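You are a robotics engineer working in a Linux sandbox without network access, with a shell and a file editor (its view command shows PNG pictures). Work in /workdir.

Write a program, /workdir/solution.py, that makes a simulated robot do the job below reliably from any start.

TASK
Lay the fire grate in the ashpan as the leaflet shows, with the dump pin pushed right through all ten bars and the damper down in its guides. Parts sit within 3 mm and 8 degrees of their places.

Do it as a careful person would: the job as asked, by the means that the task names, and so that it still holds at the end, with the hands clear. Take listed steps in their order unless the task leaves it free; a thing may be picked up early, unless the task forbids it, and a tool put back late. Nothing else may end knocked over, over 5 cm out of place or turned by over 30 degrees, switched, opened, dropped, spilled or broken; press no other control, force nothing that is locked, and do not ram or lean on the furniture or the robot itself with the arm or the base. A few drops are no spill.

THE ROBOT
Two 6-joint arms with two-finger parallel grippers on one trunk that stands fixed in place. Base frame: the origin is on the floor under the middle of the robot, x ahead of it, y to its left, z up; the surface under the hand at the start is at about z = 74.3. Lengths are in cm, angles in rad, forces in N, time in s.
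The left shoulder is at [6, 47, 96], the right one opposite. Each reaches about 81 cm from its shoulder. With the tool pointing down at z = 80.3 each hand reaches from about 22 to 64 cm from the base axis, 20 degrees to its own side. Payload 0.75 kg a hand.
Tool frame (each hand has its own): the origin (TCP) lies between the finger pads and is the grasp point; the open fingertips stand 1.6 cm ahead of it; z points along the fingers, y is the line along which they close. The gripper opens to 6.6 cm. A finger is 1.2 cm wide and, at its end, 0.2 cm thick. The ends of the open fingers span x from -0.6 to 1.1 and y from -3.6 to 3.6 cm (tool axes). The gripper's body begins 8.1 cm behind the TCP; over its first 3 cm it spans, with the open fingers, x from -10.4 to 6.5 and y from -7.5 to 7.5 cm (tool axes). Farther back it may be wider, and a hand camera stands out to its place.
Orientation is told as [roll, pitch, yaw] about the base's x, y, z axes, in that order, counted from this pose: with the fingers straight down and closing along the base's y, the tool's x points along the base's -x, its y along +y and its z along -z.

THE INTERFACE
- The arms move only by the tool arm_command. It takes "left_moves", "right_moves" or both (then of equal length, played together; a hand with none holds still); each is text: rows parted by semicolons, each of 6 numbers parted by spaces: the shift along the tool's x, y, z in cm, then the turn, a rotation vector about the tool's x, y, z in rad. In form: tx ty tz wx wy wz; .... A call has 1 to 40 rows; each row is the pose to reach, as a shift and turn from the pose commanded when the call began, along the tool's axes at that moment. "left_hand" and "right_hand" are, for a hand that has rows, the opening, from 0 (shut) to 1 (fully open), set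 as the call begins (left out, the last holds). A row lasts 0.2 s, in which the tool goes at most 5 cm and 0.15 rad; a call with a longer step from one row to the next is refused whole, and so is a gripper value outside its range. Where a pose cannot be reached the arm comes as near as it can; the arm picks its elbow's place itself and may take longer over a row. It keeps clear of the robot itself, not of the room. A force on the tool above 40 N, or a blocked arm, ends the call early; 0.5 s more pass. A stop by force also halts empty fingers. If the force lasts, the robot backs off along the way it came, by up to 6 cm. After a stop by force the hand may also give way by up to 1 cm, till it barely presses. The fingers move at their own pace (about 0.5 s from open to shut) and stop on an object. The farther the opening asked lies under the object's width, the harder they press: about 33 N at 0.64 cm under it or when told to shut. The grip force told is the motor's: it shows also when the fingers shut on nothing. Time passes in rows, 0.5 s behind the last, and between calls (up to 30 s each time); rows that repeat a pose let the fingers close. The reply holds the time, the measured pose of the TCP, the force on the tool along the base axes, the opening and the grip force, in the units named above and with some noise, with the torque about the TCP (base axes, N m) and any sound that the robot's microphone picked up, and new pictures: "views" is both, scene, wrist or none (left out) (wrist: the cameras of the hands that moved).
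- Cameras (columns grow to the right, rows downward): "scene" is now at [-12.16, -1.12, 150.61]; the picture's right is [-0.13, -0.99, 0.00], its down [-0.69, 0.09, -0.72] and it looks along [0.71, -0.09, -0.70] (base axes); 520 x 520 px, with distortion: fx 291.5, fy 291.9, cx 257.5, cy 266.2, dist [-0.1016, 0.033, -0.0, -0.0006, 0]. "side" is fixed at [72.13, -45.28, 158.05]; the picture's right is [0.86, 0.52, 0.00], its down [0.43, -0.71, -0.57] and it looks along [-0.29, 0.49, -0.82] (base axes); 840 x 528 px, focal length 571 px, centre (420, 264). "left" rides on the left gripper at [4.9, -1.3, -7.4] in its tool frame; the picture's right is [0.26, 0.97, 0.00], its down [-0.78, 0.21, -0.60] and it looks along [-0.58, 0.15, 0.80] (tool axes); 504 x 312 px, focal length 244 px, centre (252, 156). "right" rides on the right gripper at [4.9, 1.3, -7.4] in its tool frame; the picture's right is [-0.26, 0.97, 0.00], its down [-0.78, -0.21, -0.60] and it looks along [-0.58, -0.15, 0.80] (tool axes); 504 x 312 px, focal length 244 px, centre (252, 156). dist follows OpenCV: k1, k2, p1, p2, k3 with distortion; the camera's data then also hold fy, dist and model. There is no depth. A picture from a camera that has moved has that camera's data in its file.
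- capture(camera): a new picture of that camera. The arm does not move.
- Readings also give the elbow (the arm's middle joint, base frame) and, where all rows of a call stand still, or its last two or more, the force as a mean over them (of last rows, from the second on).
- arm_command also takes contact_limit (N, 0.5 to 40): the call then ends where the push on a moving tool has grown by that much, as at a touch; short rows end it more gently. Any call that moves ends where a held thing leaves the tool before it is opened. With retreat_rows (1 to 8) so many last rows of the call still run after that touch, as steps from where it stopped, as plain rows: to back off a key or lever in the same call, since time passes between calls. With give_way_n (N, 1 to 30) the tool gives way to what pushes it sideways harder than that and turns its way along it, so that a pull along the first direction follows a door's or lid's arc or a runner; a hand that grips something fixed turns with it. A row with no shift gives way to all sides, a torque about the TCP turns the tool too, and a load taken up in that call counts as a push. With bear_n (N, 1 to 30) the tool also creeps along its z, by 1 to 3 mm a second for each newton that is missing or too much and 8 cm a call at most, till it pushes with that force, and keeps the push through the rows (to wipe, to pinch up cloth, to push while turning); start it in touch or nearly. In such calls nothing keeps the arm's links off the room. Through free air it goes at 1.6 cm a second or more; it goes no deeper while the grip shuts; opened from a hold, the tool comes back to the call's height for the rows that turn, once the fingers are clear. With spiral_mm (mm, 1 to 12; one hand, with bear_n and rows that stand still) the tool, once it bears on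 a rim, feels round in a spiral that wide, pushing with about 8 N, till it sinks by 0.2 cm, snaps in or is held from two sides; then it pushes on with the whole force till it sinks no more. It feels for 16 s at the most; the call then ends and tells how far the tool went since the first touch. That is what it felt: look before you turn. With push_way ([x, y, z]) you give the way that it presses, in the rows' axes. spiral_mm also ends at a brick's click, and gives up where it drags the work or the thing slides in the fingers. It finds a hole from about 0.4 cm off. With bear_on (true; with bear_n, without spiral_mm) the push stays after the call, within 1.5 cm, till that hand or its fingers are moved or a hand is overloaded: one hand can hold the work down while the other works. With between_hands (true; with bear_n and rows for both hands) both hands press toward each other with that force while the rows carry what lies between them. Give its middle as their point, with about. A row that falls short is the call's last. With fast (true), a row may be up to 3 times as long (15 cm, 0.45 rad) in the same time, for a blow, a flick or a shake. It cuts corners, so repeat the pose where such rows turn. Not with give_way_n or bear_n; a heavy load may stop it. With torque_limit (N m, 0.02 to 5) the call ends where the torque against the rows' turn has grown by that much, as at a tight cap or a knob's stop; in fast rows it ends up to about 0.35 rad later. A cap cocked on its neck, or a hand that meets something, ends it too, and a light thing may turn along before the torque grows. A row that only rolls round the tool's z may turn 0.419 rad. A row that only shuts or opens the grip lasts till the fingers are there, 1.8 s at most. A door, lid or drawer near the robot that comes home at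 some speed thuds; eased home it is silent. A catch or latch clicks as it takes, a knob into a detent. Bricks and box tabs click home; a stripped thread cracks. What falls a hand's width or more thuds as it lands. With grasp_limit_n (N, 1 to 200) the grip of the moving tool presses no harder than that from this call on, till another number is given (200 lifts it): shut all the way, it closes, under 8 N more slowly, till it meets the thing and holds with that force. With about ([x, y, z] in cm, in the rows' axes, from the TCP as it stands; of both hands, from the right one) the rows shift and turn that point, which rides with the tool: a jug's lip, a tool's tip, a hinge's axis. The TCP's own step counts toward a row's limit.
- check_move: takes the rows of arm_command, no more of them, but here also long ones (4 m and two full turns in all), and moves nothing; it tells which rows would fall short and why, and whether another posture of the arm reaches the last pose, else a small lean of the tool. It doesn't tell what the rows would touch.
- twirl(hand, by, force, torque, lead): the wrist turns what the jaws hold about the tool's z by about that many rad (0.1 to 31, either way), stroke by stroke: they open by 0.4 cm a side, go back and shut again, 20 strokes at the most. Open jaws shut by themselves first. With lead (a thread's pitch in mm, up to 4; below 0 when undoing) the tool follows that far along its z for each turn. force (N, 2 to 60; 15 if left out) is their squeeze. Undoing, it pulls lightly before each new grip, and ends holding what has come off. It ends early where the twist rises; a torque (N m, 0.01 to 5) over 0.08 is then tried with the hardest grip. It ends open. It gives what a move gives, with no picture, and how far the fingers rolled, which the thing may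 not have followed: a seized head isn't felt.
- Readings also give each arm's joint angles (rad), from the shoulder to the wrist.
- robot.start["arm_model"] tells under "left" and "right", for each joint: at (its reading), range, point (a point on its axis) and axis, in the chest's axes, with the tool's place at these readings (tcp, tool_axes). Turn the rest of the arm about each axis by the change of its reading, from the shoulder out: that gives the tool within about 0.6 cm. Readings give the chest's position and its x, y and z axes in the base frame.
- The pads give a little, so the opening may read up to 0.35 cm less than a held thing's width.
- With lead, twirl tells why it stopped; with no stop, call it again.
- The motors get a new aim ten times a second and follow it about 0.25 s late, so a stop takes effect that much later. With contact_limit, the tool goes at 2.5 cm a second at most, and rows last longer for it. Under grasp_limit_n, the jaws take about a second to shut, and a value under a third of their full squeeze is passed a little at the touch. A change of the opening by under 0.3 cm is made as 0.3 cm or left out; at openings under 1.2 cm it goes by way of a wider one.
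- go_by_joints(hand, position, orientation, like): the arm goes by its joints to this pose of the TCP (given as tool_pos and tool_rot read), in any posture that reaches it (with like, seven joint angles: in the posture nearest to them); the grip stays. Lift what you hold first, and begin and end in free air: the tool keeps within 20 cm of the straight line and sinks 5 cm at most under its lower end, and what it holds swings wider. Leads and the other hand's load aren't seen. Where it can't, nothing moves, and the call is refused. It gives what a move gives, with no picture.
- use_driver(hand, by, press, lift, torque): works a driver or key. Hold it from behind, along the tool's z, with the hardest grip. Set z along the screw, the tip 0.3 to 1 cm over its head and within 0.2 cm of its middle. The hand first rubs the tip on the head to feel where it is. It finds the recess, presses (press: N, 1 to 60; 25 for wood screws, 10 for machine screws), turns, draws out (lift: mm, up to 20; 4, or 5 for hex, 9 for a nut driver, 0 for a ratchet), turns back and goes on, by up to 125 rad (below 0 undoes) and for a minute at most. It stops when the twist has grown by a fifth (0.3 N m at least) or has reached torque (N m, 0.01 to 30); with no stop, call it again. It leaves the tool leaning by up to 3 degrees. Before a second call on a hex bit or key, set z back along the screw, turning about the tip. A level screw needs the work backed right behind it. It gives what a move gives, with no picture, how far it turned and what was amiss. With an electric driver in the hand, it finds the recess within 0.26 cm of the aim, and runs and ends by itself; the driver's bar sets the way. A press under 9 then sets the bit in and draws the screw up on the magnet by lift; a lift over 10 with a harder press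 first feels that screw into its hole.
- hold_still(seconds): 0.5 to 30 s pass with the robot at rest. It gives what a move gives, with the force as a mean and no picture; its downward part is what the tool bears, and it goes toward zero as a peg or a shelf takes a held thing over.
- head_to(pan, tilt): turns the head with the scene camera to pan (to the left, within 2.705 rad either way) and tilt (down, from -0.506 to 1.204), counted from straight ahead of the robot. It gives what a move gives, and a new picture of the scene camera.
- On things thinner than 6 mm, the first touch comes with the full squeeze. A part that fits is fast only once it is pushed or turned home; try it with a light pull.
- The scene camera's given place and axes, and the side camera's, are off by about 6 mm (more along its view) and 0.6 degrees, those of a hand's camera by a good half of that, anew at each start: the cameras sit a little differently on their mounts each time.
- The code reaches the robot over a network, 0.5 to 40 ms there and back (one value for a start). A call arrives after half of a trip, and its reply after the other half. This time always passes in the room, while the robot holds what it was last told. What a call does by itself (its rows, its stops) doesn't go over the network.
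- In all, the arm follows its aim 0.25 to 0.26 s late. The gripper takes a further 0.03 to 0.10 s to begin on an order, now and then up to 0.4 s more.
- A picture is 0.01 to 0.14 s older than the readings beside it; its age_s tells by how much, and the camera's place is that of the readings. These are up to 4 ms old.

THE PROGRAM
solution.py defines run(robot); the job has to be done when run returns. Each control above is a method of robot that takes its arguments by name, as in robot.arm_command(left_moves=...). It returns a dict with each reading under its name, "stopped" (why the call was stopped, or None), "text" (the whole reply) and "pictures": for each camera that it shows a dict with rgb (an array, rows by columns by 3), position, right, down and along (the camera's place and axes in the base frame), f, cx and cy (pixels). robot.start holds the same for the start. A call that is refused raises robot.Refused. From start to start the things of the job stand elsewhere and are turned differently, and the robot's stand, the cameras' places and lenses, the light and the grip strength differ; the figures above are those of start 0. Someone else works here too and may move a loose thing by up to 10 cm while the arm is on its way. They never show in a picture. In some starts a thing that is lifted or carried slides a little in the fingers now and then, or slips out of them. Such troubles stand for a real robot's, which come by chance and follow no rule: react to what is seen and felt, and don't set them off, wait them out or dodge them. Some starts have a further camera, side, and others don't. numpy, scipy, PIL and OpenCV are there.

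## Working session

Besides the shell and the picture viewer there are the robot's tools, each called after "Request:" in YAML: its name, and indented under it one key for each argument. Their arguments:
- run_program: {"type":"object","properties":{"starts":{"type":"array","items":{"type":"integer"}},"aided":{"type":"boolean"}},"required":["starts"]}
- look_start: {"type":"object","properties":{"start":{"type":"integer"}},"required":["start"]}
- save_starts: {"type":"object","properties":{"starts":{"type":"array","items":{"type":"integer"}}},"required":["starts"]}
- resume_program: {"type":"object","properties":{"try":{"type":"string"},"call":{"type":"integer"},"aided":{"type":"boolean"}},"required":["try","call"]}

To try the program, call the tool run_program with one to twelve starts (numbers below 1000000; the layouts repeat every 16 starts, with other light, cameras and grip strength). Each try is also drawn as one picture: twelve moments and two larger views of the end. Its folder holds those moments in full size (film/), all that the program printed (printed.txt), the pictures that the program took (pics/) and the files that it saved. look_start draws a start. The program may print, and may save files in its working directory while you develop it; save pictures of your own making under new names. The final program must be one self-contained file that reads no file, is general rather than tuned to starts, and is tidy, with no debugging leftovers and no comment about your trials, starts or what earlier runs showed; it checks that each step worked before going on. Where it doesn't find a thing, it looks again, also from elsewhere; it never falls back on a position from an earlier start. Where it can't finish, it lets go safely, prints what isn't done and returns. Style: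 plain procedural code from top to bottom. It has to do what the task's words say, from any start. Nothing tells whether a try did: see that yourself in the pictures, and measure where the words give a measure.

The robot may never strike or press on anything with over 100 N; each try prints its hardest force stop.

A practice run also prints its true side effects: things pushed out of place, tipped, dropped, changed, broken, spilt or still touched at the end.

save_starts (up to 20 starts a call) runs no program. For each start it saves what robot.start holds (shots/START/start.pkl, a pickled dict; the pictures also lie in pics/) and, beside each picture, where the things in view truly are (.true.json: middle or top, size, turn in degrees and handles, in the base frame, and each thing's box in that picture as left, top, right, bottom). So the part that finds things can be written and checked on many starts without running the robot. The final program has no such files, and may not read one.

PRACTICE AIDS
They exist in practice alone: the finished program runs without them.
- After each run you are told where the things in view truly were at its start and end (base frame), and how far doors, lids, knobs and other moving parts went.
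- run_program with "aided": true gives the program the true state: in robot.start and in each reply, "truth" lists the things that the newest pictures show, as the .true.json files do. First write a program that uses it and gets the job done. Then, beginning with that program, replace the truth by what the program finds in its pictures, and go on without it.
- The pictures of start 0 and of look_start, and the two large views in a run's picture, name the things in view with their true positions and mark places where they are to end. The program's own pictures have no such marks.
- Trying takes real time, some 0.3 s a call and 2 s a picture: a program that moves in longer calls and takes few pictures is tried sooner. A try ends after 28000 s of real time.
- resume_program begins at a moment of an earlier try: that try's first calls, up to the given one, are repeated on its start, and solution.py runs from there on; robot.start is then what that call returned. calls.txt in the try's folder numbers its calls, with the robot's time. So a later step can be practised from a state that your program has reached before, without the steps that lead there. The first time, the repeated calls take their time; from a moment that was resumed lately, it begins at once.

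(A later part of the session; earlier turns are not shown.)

```bash
cd /workdir && cat build.sh && cat devtail.py && wc -l src/*.py solution.py
```

```text
#!/bin/sh
cd /workdir; cat src/*.py > solution.py
[ "$1" = final ] || cat devtail.py >> solution.py
python -c "import ast;ast.parse(open('solution.py').read())"


# ---- development wrapper
import pickle, time, traceback, inspect, base64, zlib
np.set_printoptions(precision=3, suppress=True, linewidth=220)
RESUME = None
_D = Record(log=[], trace=[], snaps={}, job=None, truth=[], kit=None, n=-1, views=[], moves=[], t0=time.process_time(), last=None, limit=1500, stress=0, stress_p=dict(bearer=0.3, bar=0.15, pin=0.3, damper=0.25))
def _freeze(job):
    def ref(o): return None if o is None else o.name
    skip = ('errors', 'shape', 'on', 'holds')
    return dict(errors=job.errors.copy(), covariance=job.covariance.astype(np.float32),
                rest={k: v for k, v in vars(job).items() if k in ('board', 'clutter')}, drift=job.board_drift[:48, :48].astype(np.float32) if hasattr(job, 'board_drift') else None,
                arms=[pickle.loads(pickle.dumps({k: v for k, v in vars(a).items() if k not in skip})) for a in job.arms],
                things=[dict(pickle.loads(pickle.dumps({k: v for k, v in vars(t).items() if k not in skip})), on=ref(t.on)) for t in job.things])
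def _thaw(state, robot=None):
    job = Record(robot=robot, dice=np.random.default_rng(0), errors=state['errors'].copy(), covariance=state['covariance'].astype(float) + 1e-10 * np.eye(len(state['errors'])), **state['rest'])
    job.arms = [Record(**a) for a in pickle.loads(pickle.dumps(state['arms']))]; job.things = [Record(**t) for t in pickle.loads(pickle.dumps(state['things']))]
    named = {o.name: o for o in job.arms + job.things}
    for o in job.arms + job.things: o.errors = job.errors[o.slot]
    for t in job.things: t.shape, t.on = SHAPES[t.kind], named.get(t.on)
    job.pan = job.things[0]; job.board_drift = 0 * job.covariance
    if state.get('drift') is not None: job.board_drift[:48, :48] = state['drift']
    for a in job.arms: vars(a).setdefault('halted', False)
    for t in job.things: vars(t).setdefault('credit', 0); vars(t).setdefault('failures', 0); vars(t).setdefault('missing', False); vars(t).setdefault('missed', [])
    return job
def _stack():
    f = inspect.currentframe(); out = []
    while f:
        n = f.f_code.co_name
        if f.f_globals is globals() and n[0] not in '_<' and n not in ('run', 'send', 'snap', 'look', 'follow', 'call'): out.append(n)
        f = f.f_back
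    return '/'.join(out[::-1][-3:])
def _say(*a): _D.trace.append(' '.join(map(str, (_D.n,) + a)))
def _tru(t, p):
    if _D.kit is None or not _D.truth: return ''
    name = {'bar': 'fire bar', 'bearer': 'notched bearer', 'pin': 'dump pin', 'damper': 'damper', 'pan': 'ashpan'}[t.kind]
    c = apply(p, t.shape.middle if t.kind in ('pan', 'damper') else np.zeros(3))
    C = [np.array(x['centre']) - _D.kit - c for x in _D.truth if x['name'] == name]
    return 'truth-est %s' % min(C, key=np.linalg.norm).round(2) if C else ''
def _wrap(robot):
    def method(name):
        def call(**kw):
            _D.n += 1
            if _D.n > _D.limit: raise SystemExit
            try:
                r = getattr(robot, name)(**kw)
            except robot.Refused as e:
                _D.log.append(dict(name=name, kw=kw, refused=str(e))); _say('REFUSED', name, str(e)); raise
            small = dict(r); small['pictures'] = {c: dict(p, rgb=cv2.imencode('.png', p['rgb'])[1]) for c, p in r.get('pictures', {}).items()}
            _D.log.append(dict(name=name, kw=kw, r=small)); _D.last = r
            if r.get('truth'): _D.truth = r['truth']
            if r.get('stopped') or r.get('sound'): _say('EVENT', name, r.get('stopped'), r.get('sound'))
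            return r
        return call
    B = [x for x in robot.start.get('truth', []) if x['name'] == 'grate kit board']
    if B: _D.kit = np.r_[B[0]['centre'][:2], 75.5]
    return Record(start=robot.start, Refused=robot.Refused, **{n: method(n) for n in ('arm_command', 'capture', 'head_to', 'go_by_joints', 'hold_still', 'check_move')})
def _patch():
    G = globals(); _nj, _fo, _so, _sn, _ab = new_job, follow, set_opening, snap, absorb
    def _new_job(robot): _D.job = _nj(robot); return _D.job
    def _follow(job, arm, path, *a, **k):
        j0, c0 = arm.joints, arm.command
        load = load_of(job, arm); where = _stack()
        if _D.stress and load and len(path) > 3 and (where.endswith('lift/glide') or where.startswith('carry')) and _D.rng.random() < _D.stress_p.get(load.kind, 0):
            _D.stress -= 1; n = _D.rng.integers(len(path) * 2 // 3, len(path) + 1) if 'lift' in where else _D.rng.integers(1, len(path))
            _fo(job, arm, path[:n]); _so(job, arm, arm.opening + 1.2); _so(job, arm, 0); arm.halted = True
            print('STRESS', load.name, where, place_of(job, load)[:3, 3]); _say('STRESS', load.name); return False
        ok = _fo(job, arm, path, *a, **k); r = _D.last
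        if not len(path): return ok
        _D.moves.append(dict(arm=arm.name, j0=j0, c0=c0, j1=arm.joints, c1=arm.command, path=np.array(path), ok=ok, load=getattr(load_of(job, arm), 'kind', None), where=_stack()))
        _say(arm.name[0], _stack(), len(path), 'tip', apply(tool_pose(arm), TIP).round(2), 'miss', miss(arm, tool_pose(arm, path[-1]))[:3].round(2), ((path[-1] - arm.joints) * 1e3).round().astype(int), 'o', arm.opening, 't', r['t'], '' if ok else ('STOP', [v for k, v in r.items() if 'reach' in k]))
        return ok
    def _set_opening(job, arm, o, *a, **k):
        ok = _so(job, arm, o, *a, **k)
        _say(arm.name[0], _stack(), 'open', round(o, 2), '->', arm.opening, 'force', _D.last[arm.name + '_finger_force'])
        return ok
    def _snap(job, arm, *a):
        v = _sn(job, arm, *a); v.n = _D.n; return v
    def _absorb(job, views):
        state = _freeze(job); B = [tool_pose(v.arm) for v in views]; P = [place_of(job, t) for t in job.things]; H = {t.name: in_hand(t) for t in job.things if t.on in job.arms}
        res = _ab(job, views); first = len(_D.views)
        for view in views:
            _D.views.append(dict(n=view.n, at=_D.n, arm=view.arm.name, state=state, group=list(range(first, first + len(views))), pixels=view.marks.pixels.astype(np.float32), met=view.met))
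        _say(''.join(v.arm.name[0] for v in views), _stack(), 'LOOK', views[0].n, '#%d' % first, '' if all(v.taken for v in views) else 'NOT TAKEN', *[miss(v.arm, b)[:3].round(2) * -1 for v, b in zip(views, B)],
             ' '.join('%s%s:%d/%d' % ('!' if t.share < SEEN else '', t.name.split()[1], t.share * 100, t.shown) for t in job.things if t.shown >= 20))
        for t, old in zip(job.things, P):
            p = place_of(job, t)
            if t.name in H: _say('      held', t.name, 'at', between(np.eye(4), p), 'change', between(H[t.name], in_hand(t)), _tru(t, p))
            elif not t.lost and np.linalg.norm(between(old, p) * (1, 1, 1, 6, 6, 6)) > 0.08 and t.shown >= 20: _say('      moved', t.name, 'to', between(np.eye(4), p), _tru(t, p))
        return res
    G.update(new_job=_new_job, follow=_follow, set_opening=_set_opening, snap=_snap, absorb=_absorb)
def mark(job, *text):
    _D.snaps[_D.n] = _freeze(job); _say('MARK', *text, 'cpu', round(time.process_time() - _D.t0))
_run = run
def run(robot):
    _patch(); _D.rng = np.random.default_rng(int(abs(robot.start['left_tool_pos'][0]) * 100))
    try:
        if RESUME:
            _D.n, state, _D.kit = pickle.loads(zlib.decompress(base64.b64decode(RESUME))); _D.log = [None] * (_D.n + 1)
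            kit = _D.kit; w = _wrap(robot); _D.kit = kit; _D.job = _thaw(state, w); _D.last = robot.start; resumed(_D.job)
        else:
            _run(_wrap(robot))
    except (Exception, SystemExit):
        print(traceback.format_exc())
    if _D.job: mark(_D.job, 'end')
    open('trace.txt', 'w').write('\n'.join(_D.trace) + '\n')
    pickle.dump(dict(start=robot.start, log=_D.log, views=_D.views, snaps=_D.snaps, kit=_D.kit, moves=_D.moves), open('log.pkl', 'wb'))
    75 src/a_math.py
   164 src/b_shapes.py
   225 src/c_arms.py
   436 src/d_vision.py
    73 src/e_setup.py
   154 src/f_clear.py
   289 src/fb_find.py
   340 src/g_grips.py
   363 src/h_skills.py
   218 src/z_run.py
  2337 solution.py
  4674 total
```

```bash
cd /workdir && cat src/a_math.py src/b_shapes.py src/c_arms.py
```

```text
"""Lay the fire grate: two bearers, ten bars, the dump pin and the damper.

Every part has a model of convex solids. The hand cameras fit the models' edges to their
pictures, and one Kalman filter keeps the parts' places and the arms' errors. Places are told
in the kit's frame: from the middle of the board's top, x away from the robot, y left, z up.
"""
from itertools import product
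from types import SimpleNamespace as Record

import cv2
import numpy as np
from scipy.linalg import block_diag
from scipy.spatial import ConvexHull
from scipy.spatial.transform import Rotation

# ---------------------------------------------------------------- poses (4 x 4, cm and rad)

X, Y, Z = np.eye(3)
BOTH = (-1, 1)


def turn(vector):
    return cv2.Rodrigues(np.array(vector, float))[0]


def turn_of(matrix):
    return Rotation.from_matrix(matrix).as_rotvec()


def pose(place=(0, 0, 0), axes=np.eye(3)):
    result = np.eye(4)
    result[:3, :3], result[:3, 3] = axes, place
    return result


def turned(vector):
    return pose(axes=turn(vector))


def inverse(a):
    return pose(-a[:3, :3].T @ a[:3, 3], a[:3, :3].T)


def apply(a, points):
    return np.asarray(points, float) @ a[:3, :3].T + a[:3, 3]


def nudged(a, step):
    """The pose shifted, and turned about its own origin, along the outer axes."""
    return pose(a[:3, 3] + step[:3], turn(step[3:]) @ a[:3, :3])


def between(a, b):
    """The step that nudges pose a to pose b."""
    return np.r_[b[:3, 3] - a[:3, 3], turn_of(b[:3, :3] @ a[:3, :3].T)]


def raised(a, height):
    return pose(Z * height) @ a


def unit(v):
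    return v / np.maximum(np.linalg.norm(v, axis=-1, keepdims=True), 1e-9)


def twists(point, axes=np.eye(3)):
    """What shifts along these axes, and turns about them through the point, do at the origin."""
    return np.block([[axes, np.cross(point, axes.T).T], [np.zeros((3, 3)), axes]])


def spread(shift, angle):
    """The covariance of a nudge with these standard deviations."""
    return np.diag(np.r_[np.ones(3) * shift, np.ones(3) * angle] ** 2)


# ---------------------------------------------------------------- shapes

# Rough colours of upward and of upright faces. They only tell which way an edge's contrast goes.
COLOURS = dict(
    board=((215, 185, 138), (130, 105, 70)), holder=((128, 104, 80), (76, 57, 38)),
    pan=((115, 124, 126), (60, 66, 65)), bar=((122, 120, 115), (66, 60, 53)),
    bearer=((215, 215, 205), (105, 96, 80)), pin=((200, 200, 192), (200, 200, 192)),
    brass=((195, 150, 55), (195, 150, 55)), red=((165, 48, 40), (98, 26, 24)),
    robot=((60, 62, 62), (60, 62, 62)), mat=((98, 100, 104), (98, 100, 104)),
    table=((80, 118, 90), (80, 118, 90)), unknown=((115, 118, 115), (115, 118, 115)))
STUFF = {name: number for number, name in enumerate(COLOURS)}
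PALETTE = np.array(list(COLOURS.values()), float)


def solid(points, stuff):
    """The convex hull of the points. An edge is its two ends and its two faces' normals."""
    hull = ConvexHull(np.array(points, float))
    corners = hull.points[hull.vertices]
    planes = hull.equations[np.unique(hull.equations.round(3) + 0.0, axis=0, return_index=True)[1]]
    on = np.abs(corners @ planes[:, :3].T + planes[:, 3]) < 2e-3
    edges = [(corners[i], corners[j], *planes[on[i] & on[j], :3][:2])
             for i in range(len(corners)) for j in range(i) if (on[i] & on[j]).sum() >= 2]
    return Record(corners=corners, planes=planes, edges=np.array(edges), stuff=STUFF[stuff])


def box(xs, ys, zs, stuff):
    return solid(list(product(xs, ys, zs)), stuff)


def plate_yz(xs, outline, stuff):
    return solid([(x, y, z) for x in xs for y, z in outline], stuff)


def plate_xz(ys, outline, stuff):
    return solid([(x, y, z) for y in ys for x, z in outline], stuff)


def mirrored(outline, middle=0.0):
    return [(middle + side * across, up) for side in BOTH for across, up in outline]


def rod(axis, rings, stuff, through=(0, 0, 0)):
    round_it = [np.cos(a) * np.roll(axis, 1) + np.sin(a) * np.roll(axis, 2)
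                for a in np.arange(12) * np.pi / 6]
    return solid([through + axis * along + radius * way
                  for along, radius in rings for way in round_it], stuff)


def shape_of(solids, spacing=0.4):
    def stacked(arrays):
        most = max(map(len, arrays))
        return np.array([np.vstack([a, np.repeat(a[:1], most - len(a), 0)]) for a in arrays])

    edges = np.vstack([s.edges for s in solids])
    corners = stacked([s.corners for s in solids])
    dots = np.vstack([np.linspace(a, b, 2 + int(np.linalg.norm(b - a) / spacing))
                      for a, b in edges[:, :2]])
    return Record(planes=stacked([s.planes for s in solids]), corners=corners, edges=edges,
                  low=corners.min(1), high=corners.max(1), dots=np.unique(dots.round(3), axis=0),
                  middle=(dots.max(0) + dots.min(0)) / 2, half=(dots.max(0) - dots.min(0)) / 2,
                  stuff=np.array([s.stuff for s in solids]))


NOTCH_PITCH = 1.66
BAR_HOLDERS = [side * (12.8 + 2.9 * k) for side in BOTH for k in range(5)]


def board_solids():
    solids = [box((-16, 16), (-27, 27), (-1.2, 0), "board")]
    for end, side in product(BOTH, BOTH):
        solids += [box((3.52 * end, 4.48 * end), (y + 0.46 * side, y + 1.02 * side), (0, 0.76),
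                       "holder") for y in BAR_HOLDERS]
        solids += [box((12.5 + 0.33 * side, 12.5 + 0.87 * side), (y + 5.24 * end, y + 6.76 * end),
                       (0, 1.08), "holder") for y in (-13.5, 13.5)]
        solids.append(box((-11.55 + 0.19 * side, -11.55 + 0.77 * side),
                          (-15 + 3.23 * end, -15 + 4.77 * end), (0, 1.6), "holder"))
        solids.append(box((-12.6 + 0.34 * side, -12.6 + 0.95 * side),
                          (12.75 + 5.68 * end, 12.75 + 6.82 * end), (0, 2), "holder"))
    return solids + [box((-12.94, -12.26), (y - 0.57, y + 0.57), (0, 1.45), "holder")
                     for y in (6.5, 19)]


def pan_solids():
    solids = [box((-6.75, 6.75), (-9, 9), (0, 0.5), "pan"),
              box((-7.5, -6.75), (-6.08, 6.08), (0, 0.5), "pan"),
              box((6.36, 6.75), (-8.6, 8.6), (0.5, 6.18), "pan"),
              box((-6.75, -6.36), (-8.6, 8.6), (4.05, 6.18), "pan")]
    for end in BOTH:
        wall = (8.6 * end, 9 * end)
        solids += [box((-6.75, -6.36), (5.3 * end, 8.6 * end), (0.5, 4.05), "pan"),
                   box((-6.75, 6.75), wall, (0.5, 3.45), "pan"),
                   plate_xz(wall, mirrored([(3.64, 3.45), (3.64, 5.7), (3.46, 6.18)]), "pan"),
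                   plate_xz(wall, mirrored([(1.4, 6.18), (1.4, 6.65), (1.05, 7)]), "pan"),
                   box((-7.5, -6.75), (6.08 * end, 6.6 * end), (0, 4.35), "pan"),
                   box((-7.5, -7.2), (5.42 * end, 6.08 * end), (0.5, 4), "pan")]
        corner = [(4.38, 3.45), (4.38, 5.7), (4.56, 6.18), (6.75, 6.18), (6.75, 3.45)]
        solids += [plate_xz(wall, [(side * x, z) for x, z in corner], "pan") for side in BOTH]
    return solids


def bearer_solids():
    faces = (-0.3, 0.3)
    tooth = [(0.35, 0.5), (0.35, 1.4), (0.14, 1.9)]
    return [plate_yz(faces, mirrored([(8.08, -1.9), (8.48, -1.18), (8.48, -0.6)]), "bearer"),
            box(faces, (-9.5, 9.5), (-0.6, 0.5), "bearer"),
            *[plate_yz(faces, mirrored(tooth, k * NOTCH_PITCH), "bearer") for k in range(-5, 6)]]


def bar_solids():
    return [solid([(x, side * (0.37 + z / 15), z) for side in BOTH
                   for x, z in mirrored([(5.68, -1.2), (6.2, -0.36), (6.2, 1.2)])], "bar")]


def pin_solids():
    return [rod(Y, [(-10.9, 0.6), (-10.7, 0.8), (-9.2, 0.8)], "brass"),
            rod(Y, [(-9.2, 0.24), (9.3, 0.24), (10.9, 0.05)], "pin")]


def damper_solids():
    return [plate_yz((-0.15, 0.15), mirrored([(5.6, -2.2), (6, -1.7), (6, 2.2)]), "red"),
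            rod(X, [(-0.7, 0.7), (-2.05, 0.7), (-2.25, 0.5)], "brass", 0.6 * Z),
            rod(X, [(-0.15, 0.35), (-0.7, 0.35)], "brass", 0.6 * Z)]


def finger_solids():
    """The finger on the tool's +y, shut."""
    def section(x, z):
        return [(x, 0.107 * (1.6 - z), z), (x, min(0.167 + 0.445 * (1.6 - z), 2.6), z)]

    wedge = [(x, 1.6 - d) for d in (0, 5.47, 6.9) for x in (0.78 + 0.2 * d, -0.22 - 0.369 * d)]
    root = [(1.8, -3.48), (2.58, -4.45), (2.73, -5.05), (2.1, -6.05), (2.1, -8), (-2, -8),
            (-2.75, -5.3)]
    return [solid([p for x, z in outline for p in section(x, z)], "robot")
            for outline in (wedge, root)]


def hand_solids(side):
    """Rail, wrist, hand camera and the block opposite it, with a little to spare."""
    return [box((-2.7, 2.9), (-7.9, 7.9), (-10.9, -7.8), "robot"),
            box((-3.6, 3.6), (-3.6, 3.6), (-23, -10.9), "robot"),
            plate_xz((0.2 * side, 2.4 * side), [(2.9, -9.2), (2.9, -8.0), (5.4, -7.45), (6.8, -8.2),
                                                (5.8, -9.6)], "robot"),
            plate_xz((-2.5, 2.5), [(-3.6, -11.5), (-9.4, -9.9), (-10.8, -10.8), (-10.8, -12.6),
                                   (-7.4, -14.9), (-3.6, -13.8)], "robot")]


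SHAPES = dict(board=shape_of(board_solids()), pan=shape_of(pan_solids()),
              bearer=shape_of(bearer_solids()), bar=shape_of(bar_solids()),
              pin=shape_of(pin_solids()), damper=shape_of(damper_solids()))
GROUND = shape_of([box((-17.5, 22), (-28, 28), (-1.5, -1.21), "mat"),
                   box((-19.5, 24), (-31, 31), (-4, -1.5), "table")], 1.0)
# Room that is left to what stands round the board, and to the robot's own stand.
SURROUNDINGS = shape_of([
    box((-15, 24), (30.3, 60), (-2, 6), "unknown"),
    box((-15, 24), (-60, -29.5), (-2, 2), "unknown"),
    plate_xz((-60, 60), [(24.5, -2), (36, 26), (45, 26), (45, -2)], "unknown")], 2.0)
STAND = shape_of([box((-20, 18), (-62, 62), (60, 83), "robot")], 2.0)
FINGERS = {side: shape_of([solid(s.corners * (1, side, 1), "robot") for s in finger_solids()])
           for side in BOTH}
HANDS = {side: shape_of(hand_solids(side), 1.0) for side in BOTH}
FOREARM = shape_of([box((-3.5, 3.5), (-3.5, 3.5), (-30, 2), "robot")], 2.0)
TIP = np.array([0.28, 0, 1.6])  # the middle of the fingertips in the tool's frame


# ---------------------------------------------------------------- the arms

FULL_OPENING = 6.6
UPPER_ARM, UPPER_ARM_BEND = np.hypot(30, 6), np.arctan2(6, 30)
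FOREARM_LENGTH, HAND_LENGTH = 30.0, 20.0
JOINTS = [0, 1, 3, 4, 5, 6]  # the readings that belong to real joints
FINGERS_DOWN = np.diag([-1.0, 1, -1])

# An arm's errors in the filter: joint offsets, the shoulder's place, the camera's place on the
# wrist, and a small rest that fades as the arm moves on.
BEND, SHOULDER, LENS, REST = (slice(k, k + 6) for k in (0, 6, 12, 18))
REST_SPREAD = spread(0.06, 0.0025)
SCATTER = np.array([0.8, 1.5, 2, 2, 2, 2]) * 1e-3  # how far a joint misses a small step


def forward(arm, joints):
    """The read tool pose in the shoulder's frame, each joint's twist, and the forearm's pose."""
    ways = [arm.side * Z, Y, Y, arm.side * Z, Y, arm.side * Z]
    links = [(0, 0, 0), (6, 0, 30), (0, 0, FOREARM_LENGTH), (0, 0, 0), (0, 0, 0),
             (0, 0, HAND_LENGTH)]
    frame, frames, columns = np.eye(4), [], []
    for angle, way, link in zip(joints, ways, links):
        axis = frame[:3, :3] @ way
        columns.append(np.r_[np.cross(frame[:3, 3], axis), axis])
        frame = frame @ turned(way * angle) @ pose(link)
        frames.append(frame)
    return frame, np.array(columns).T, frames[2]


def backward(arm, tool):
    """The joint angles for a tool pose in the shoulder's frame, the arm stretched if too far."""
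    wrist = tool[:3, 3] - tool[:3, 2] * HAND_LENGTH
    heading = np.arctan2(wrist[1], wrist[0])
    elbow = np.arccos(np.clip((wrist @ wrist - UPPER_ARM ** 2 - FOREARM_LENGTH ** 2)
                              / (2 * UPPER_ARM * FOREARM_LENGTH), -1, 1))
    lean = np.arctan2(np.hypot(*wrist[:2]), wrist[2]) - np.arctan2(
        FOREARM_LENGTH * np.sin(elbow), UPPER_ARM + FOREARM_LENGTH * np.cos(elbow))
    left = (turn(Z * heading) @ turn(Y * (lean + elbow))).T @ tool[:3, :3]
    return np.array([arm.side * heading, lean - UPPER_ARM_BEND, elbow + UPPER_ARM_BEND,
                     arm.side * np.arctan2(left[1, 2], left[0, 2]),
                     np.arccos(np.clip(left[2, 2], -1, 1)),
                     arm.side * np.arctan2(left[2, 1], -left[2, 0])])


def wrist_frames(arm, joints):
    """The arm's shoulder and the frame that carries its camera, as they truly stand."""
    shoulder = nudged(arm.shoulder, arm.errors[SHOULDER])
    carrier = shoulder @ forward(arm, joints + arm.errors[BEND])[0]
    return shoulder, nudged(carrier, arm.errors[REST])


def camera_pose(arm, joints):
    return wrist_frames(arm, joints)[1] @ nudged(arm.mount, arm.errors[LENS])


def tool_pose(arm, joints=None):
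    return camera_pose(arm, arm.joints if joints is None else joints) @ inverse(arm.mount)


def joints_for(arm, tool):
    """The readings at which the tool truly stands at this pose."""
    carrier = tool @ arm.mount @ inverse(nudged(arm.mount, arm.errors[LENS]))
    shoulder = nudged(arm.shoulder, arm.errors[SHOULDER])
    return backward(arm, inverse(shoulder) @ nudged(carrier, -arm.errors[REST])) - arm.errors[BEND]


def error_twists(arm, joints):
    """How each of the arm's errors moves its hand."""
    shoulder, carrier = wrist_frames(arm, joints)
    by_joint = forward(arm, joints + arm.errors[BEND])[1]
    return np.hstack([twists(shoulder[:3, 3], shoulder[:3, :3]) @ by_joint, twists(shoulder[:3, 3]),
                      twists(apply(carrier, arm.mount[:3, 3]), carrier[:3, :3]),
                      twists(carrier[:3, 3])])


def strain(arm, tool):
    """0 for a comfortable pose, growing toward the arm's limits, inf beyond them."""
    joints = joints_for(arm, tool)
    stretch = np.minimum(joints, joints + arm.errors[BEND])[2] - UPPER_ARM_BEND
    margins = np.minimum(joints - arm.limits[:, 0], arm.limits[:, 1] - joints)
    room = (margins * (1, 4, 1, 1, 1, 1)).min()
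    if stretch < 0.3 or room < 0.12 or joints[4] < 0.2 or abs(joints[3]) > 2.6:
        return np.inf
    return max(0, 0.72 - stretch) * 6 + max(0, 0.45 - joints[4]) * 3 + max(0, 0.3 - room) * 3


def friction_band(arm):
    """How far each joint's command can change before the joint turns round."""
    reach = np.hypot(*forward(arm, arm.joints)[0][:2, 3])
    return np.array([4, 0.75 * reach, 14, 6, 8, 7]) * 1e-3


def take_readings(job, reply):
    for arm in job.arms:
        axes = Rotation.from_euler("xyz", reply[arm.name + "_tool_rot"]).as_matrix() @ FINGERS_DOWN
        arm.joints = backward(arm, pose(reply[arm.name + "_tool_pos"] - arm.root, axes))
        arm.opening = reply[arm.name + "_opening"]


def reset_command(job, arm):
    """Rows count from the commanded pose, so command one that is known. Needs free air."""
    arm.trail = np.array([-2, -4, -10, -7, -9, -1]) * 1e-3 - friction_band(arm) * (0, 1, 0, 0, 0, 0)
    arm.command = arm.joints + arm.trail + friction_band(arm) / 2
    aim = forward(arm, arm.command)[0]
    angles = Rotation.from_matrix(aim[:3, :3] @ FINGERS_DOWN).as_euler("xyz")
    try:
        take_readings(job, job.robot.go_by_joints(
            hand=arm.name, position=(aim[:3, 3] + arm.root).tolist(), orientation=angles.tolist(),
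            like=np.insert(arm.command, 2, 0).tolist()))
        arm.adrift = False
    except job.robot.Refused:
        arm.adrift = True


def send(job, arm, commands, opening=None):
    """Play commanded joint angles as rows. Gives why the call was cut short, or None."""
    origin, rows = inverse(forward(arm, arm.command)[0]), []
    for last, command in zip([arm.command] + commands, commands):
        count = rows_for(0.8 * between(forward(arm, last)[0], forward(arm, command)[0]), 3.0)
        rows += [between(np.eye(4), origin @ forward(arm, joints)[0])
                 for joints in np.linspace(last, command, count + 1)[1:]]
    order = {arm.name + "_moves": "; ".join(" ".join(f"{v:.5f}" for v in row) for row in rows)}
    if opening is not None:
        order[arm.name + "_hand"] = float(np.clip(opening / FULL_OPENING, 0, 1))
    before = tool_pose(arm)
    try:
        reply = job.robot.arm_command(**order)
    except job.robot.Refused:
        return "refused"
    take_readings(job, reply)
    fade_rest(job, arm, between(before, tool_pose(arm)))
    stop = reply["stopped"] or next((key for key in reply if "out of reach" in key), None)
    arm.command = commands[-1]
    for each in job.arms if stop else ():
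        each.command, each.adrift = each.joints + each.trail + friction_band(each) / 2, True
    return stop


def follow(job, arm, path, opening=None):
    """Bring the readings along a path of joint angles, one a row. False if the arm was stopped.

    Friction holds a joint back, so its command has to lead it: by arm.trail while its angle
    falls, and by the friction band more while it grows. Every move measures that anew. In a
    stretched arm friction alone can read as the force limit, so there the move goes on. After
    any other stop the arm stays halted until it is freed.
    """
    stops = 0
    while len(path) and not arm.halted:
        start, band = arm.joints, friction_band(arm)
        lead, last, way = arm.command - start, start, np.zeros(6)
        commands = []
        for joints in path[:20]:
            going = np.abs(joints - last) > SCATTER * 0.7
            way = np.where(going, np.sign(joints - last), way)
            last = np.where(going, joints, last)
            commands.append(last + np.where(way == 0, lead, arm.trail + band * (way > 0)))
        stop = send(job, arm, commands + commands[-1:] * 2, opening)
        if stop:
            stops += 1
            arm.halted = "force" not in stop or arm.joints[2] > 1.4 or stops > 8
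            path = path[np.linalg.norm(path[:20] - arm.joints, axis=1).argmin():]
            continue
        lead, band = arm.command - arm.joints, friction_band(arm)
        went = (arm.joints - start) * np.sign(last - start) > 3e-3
        slid = np.where(went & (way != 0), lead - band * (way > 0), arm.trail)
        arm.trail, path = np.clip(slid, lead - band, lead), path[20:]
    return not arm.halted


def rows_for(step, pace):
    """How many rows a nudge takes, at about pace cm a row."""
    return int(np.ceil(max(np.linalg.norm(step[:3]) / pace, np.linalg.norm(step[3:]) / 0.1, 1)))


def glide(job, arm, goal, pace=0.5, opening=None):
    """Move the tool straight to the goal."""
    start = tool_pose(arm)
    step = between(start, goal)
    count = rows_for(step, pace)
    path = [joints_for(arm, nudged(start, step * (k + 1) / count)) for k in range(count)]
    return follow(job, arm, path, opening)


def miss(arm, goal, point=TIP):
    """The nudge, about a point of the tool's frame, that the tool still lacks."""
    return between(tool_pose(arm) @ pose(point), goal @ pose(point))


def settle(job, arm, goal, frame, tolerance, tries=6):
    """Creep until a frame that rides on the tool stands at the goal, within tolerances along the
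    goal's axes. Each step uses only the joints that will gain more than they scatter."""
    scale = np.kron(np.eye(2), goal[:3, :3].T) / np.array(tolerance)[:, None]
    for left in range(tries, -1, -1):
        here = tool_pose(arm) @ frame
        lack = scale @ between(here, goal)
        if np.abs(lack).max() < 1 or not left:
            break
        effect = scale @ twists(-here[:3, 3]) @ error_twists(arm, arm.joints)[:, BEND]
        ahead = arm.command - arm.joints - arm.trail
        best = np.inf, None
        for used in list(product((0, 1), repeat=6))[1:]:
            some = effect * used
            step = np.linalg.solve(some.T @ some + 400 * np.eye(6), some.T @ lack)
            slack = np.where(step > 0, friction_band(arm) - ahead, ahead).clip(0)
            scatter = SCATTER + slack * (0.2, 0.08, 0.25, 0.25, 0.3, 0.25)
            left_over = np.sum((lack - some @ step) ** 2) + np.sum((some * scatter) ** 2)
            best = min(best, (left_over, step), key=lambda pair: pair[0])
        count = int(np.ceil(np.abs(best[1]).max() / 0.03))
        if not follow(job, arm, [arm.joints + best[1] * (k + 1) / count for k in range(count)]):
            return False
    return np.abs(lack).max() < 1.5


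def relax(job, arm, trail):
    """Take back the lead that the command has built up against something in the way."""
    arm.trail = trail
    send(job, arm, [arm.joints + trail + friction_band(arm) / 2] * 3)


def set_opening(job, arm, opening):
    for _ in range(3):
        if not send(job, arm, [arm.command] * 4, opening):
            break
```

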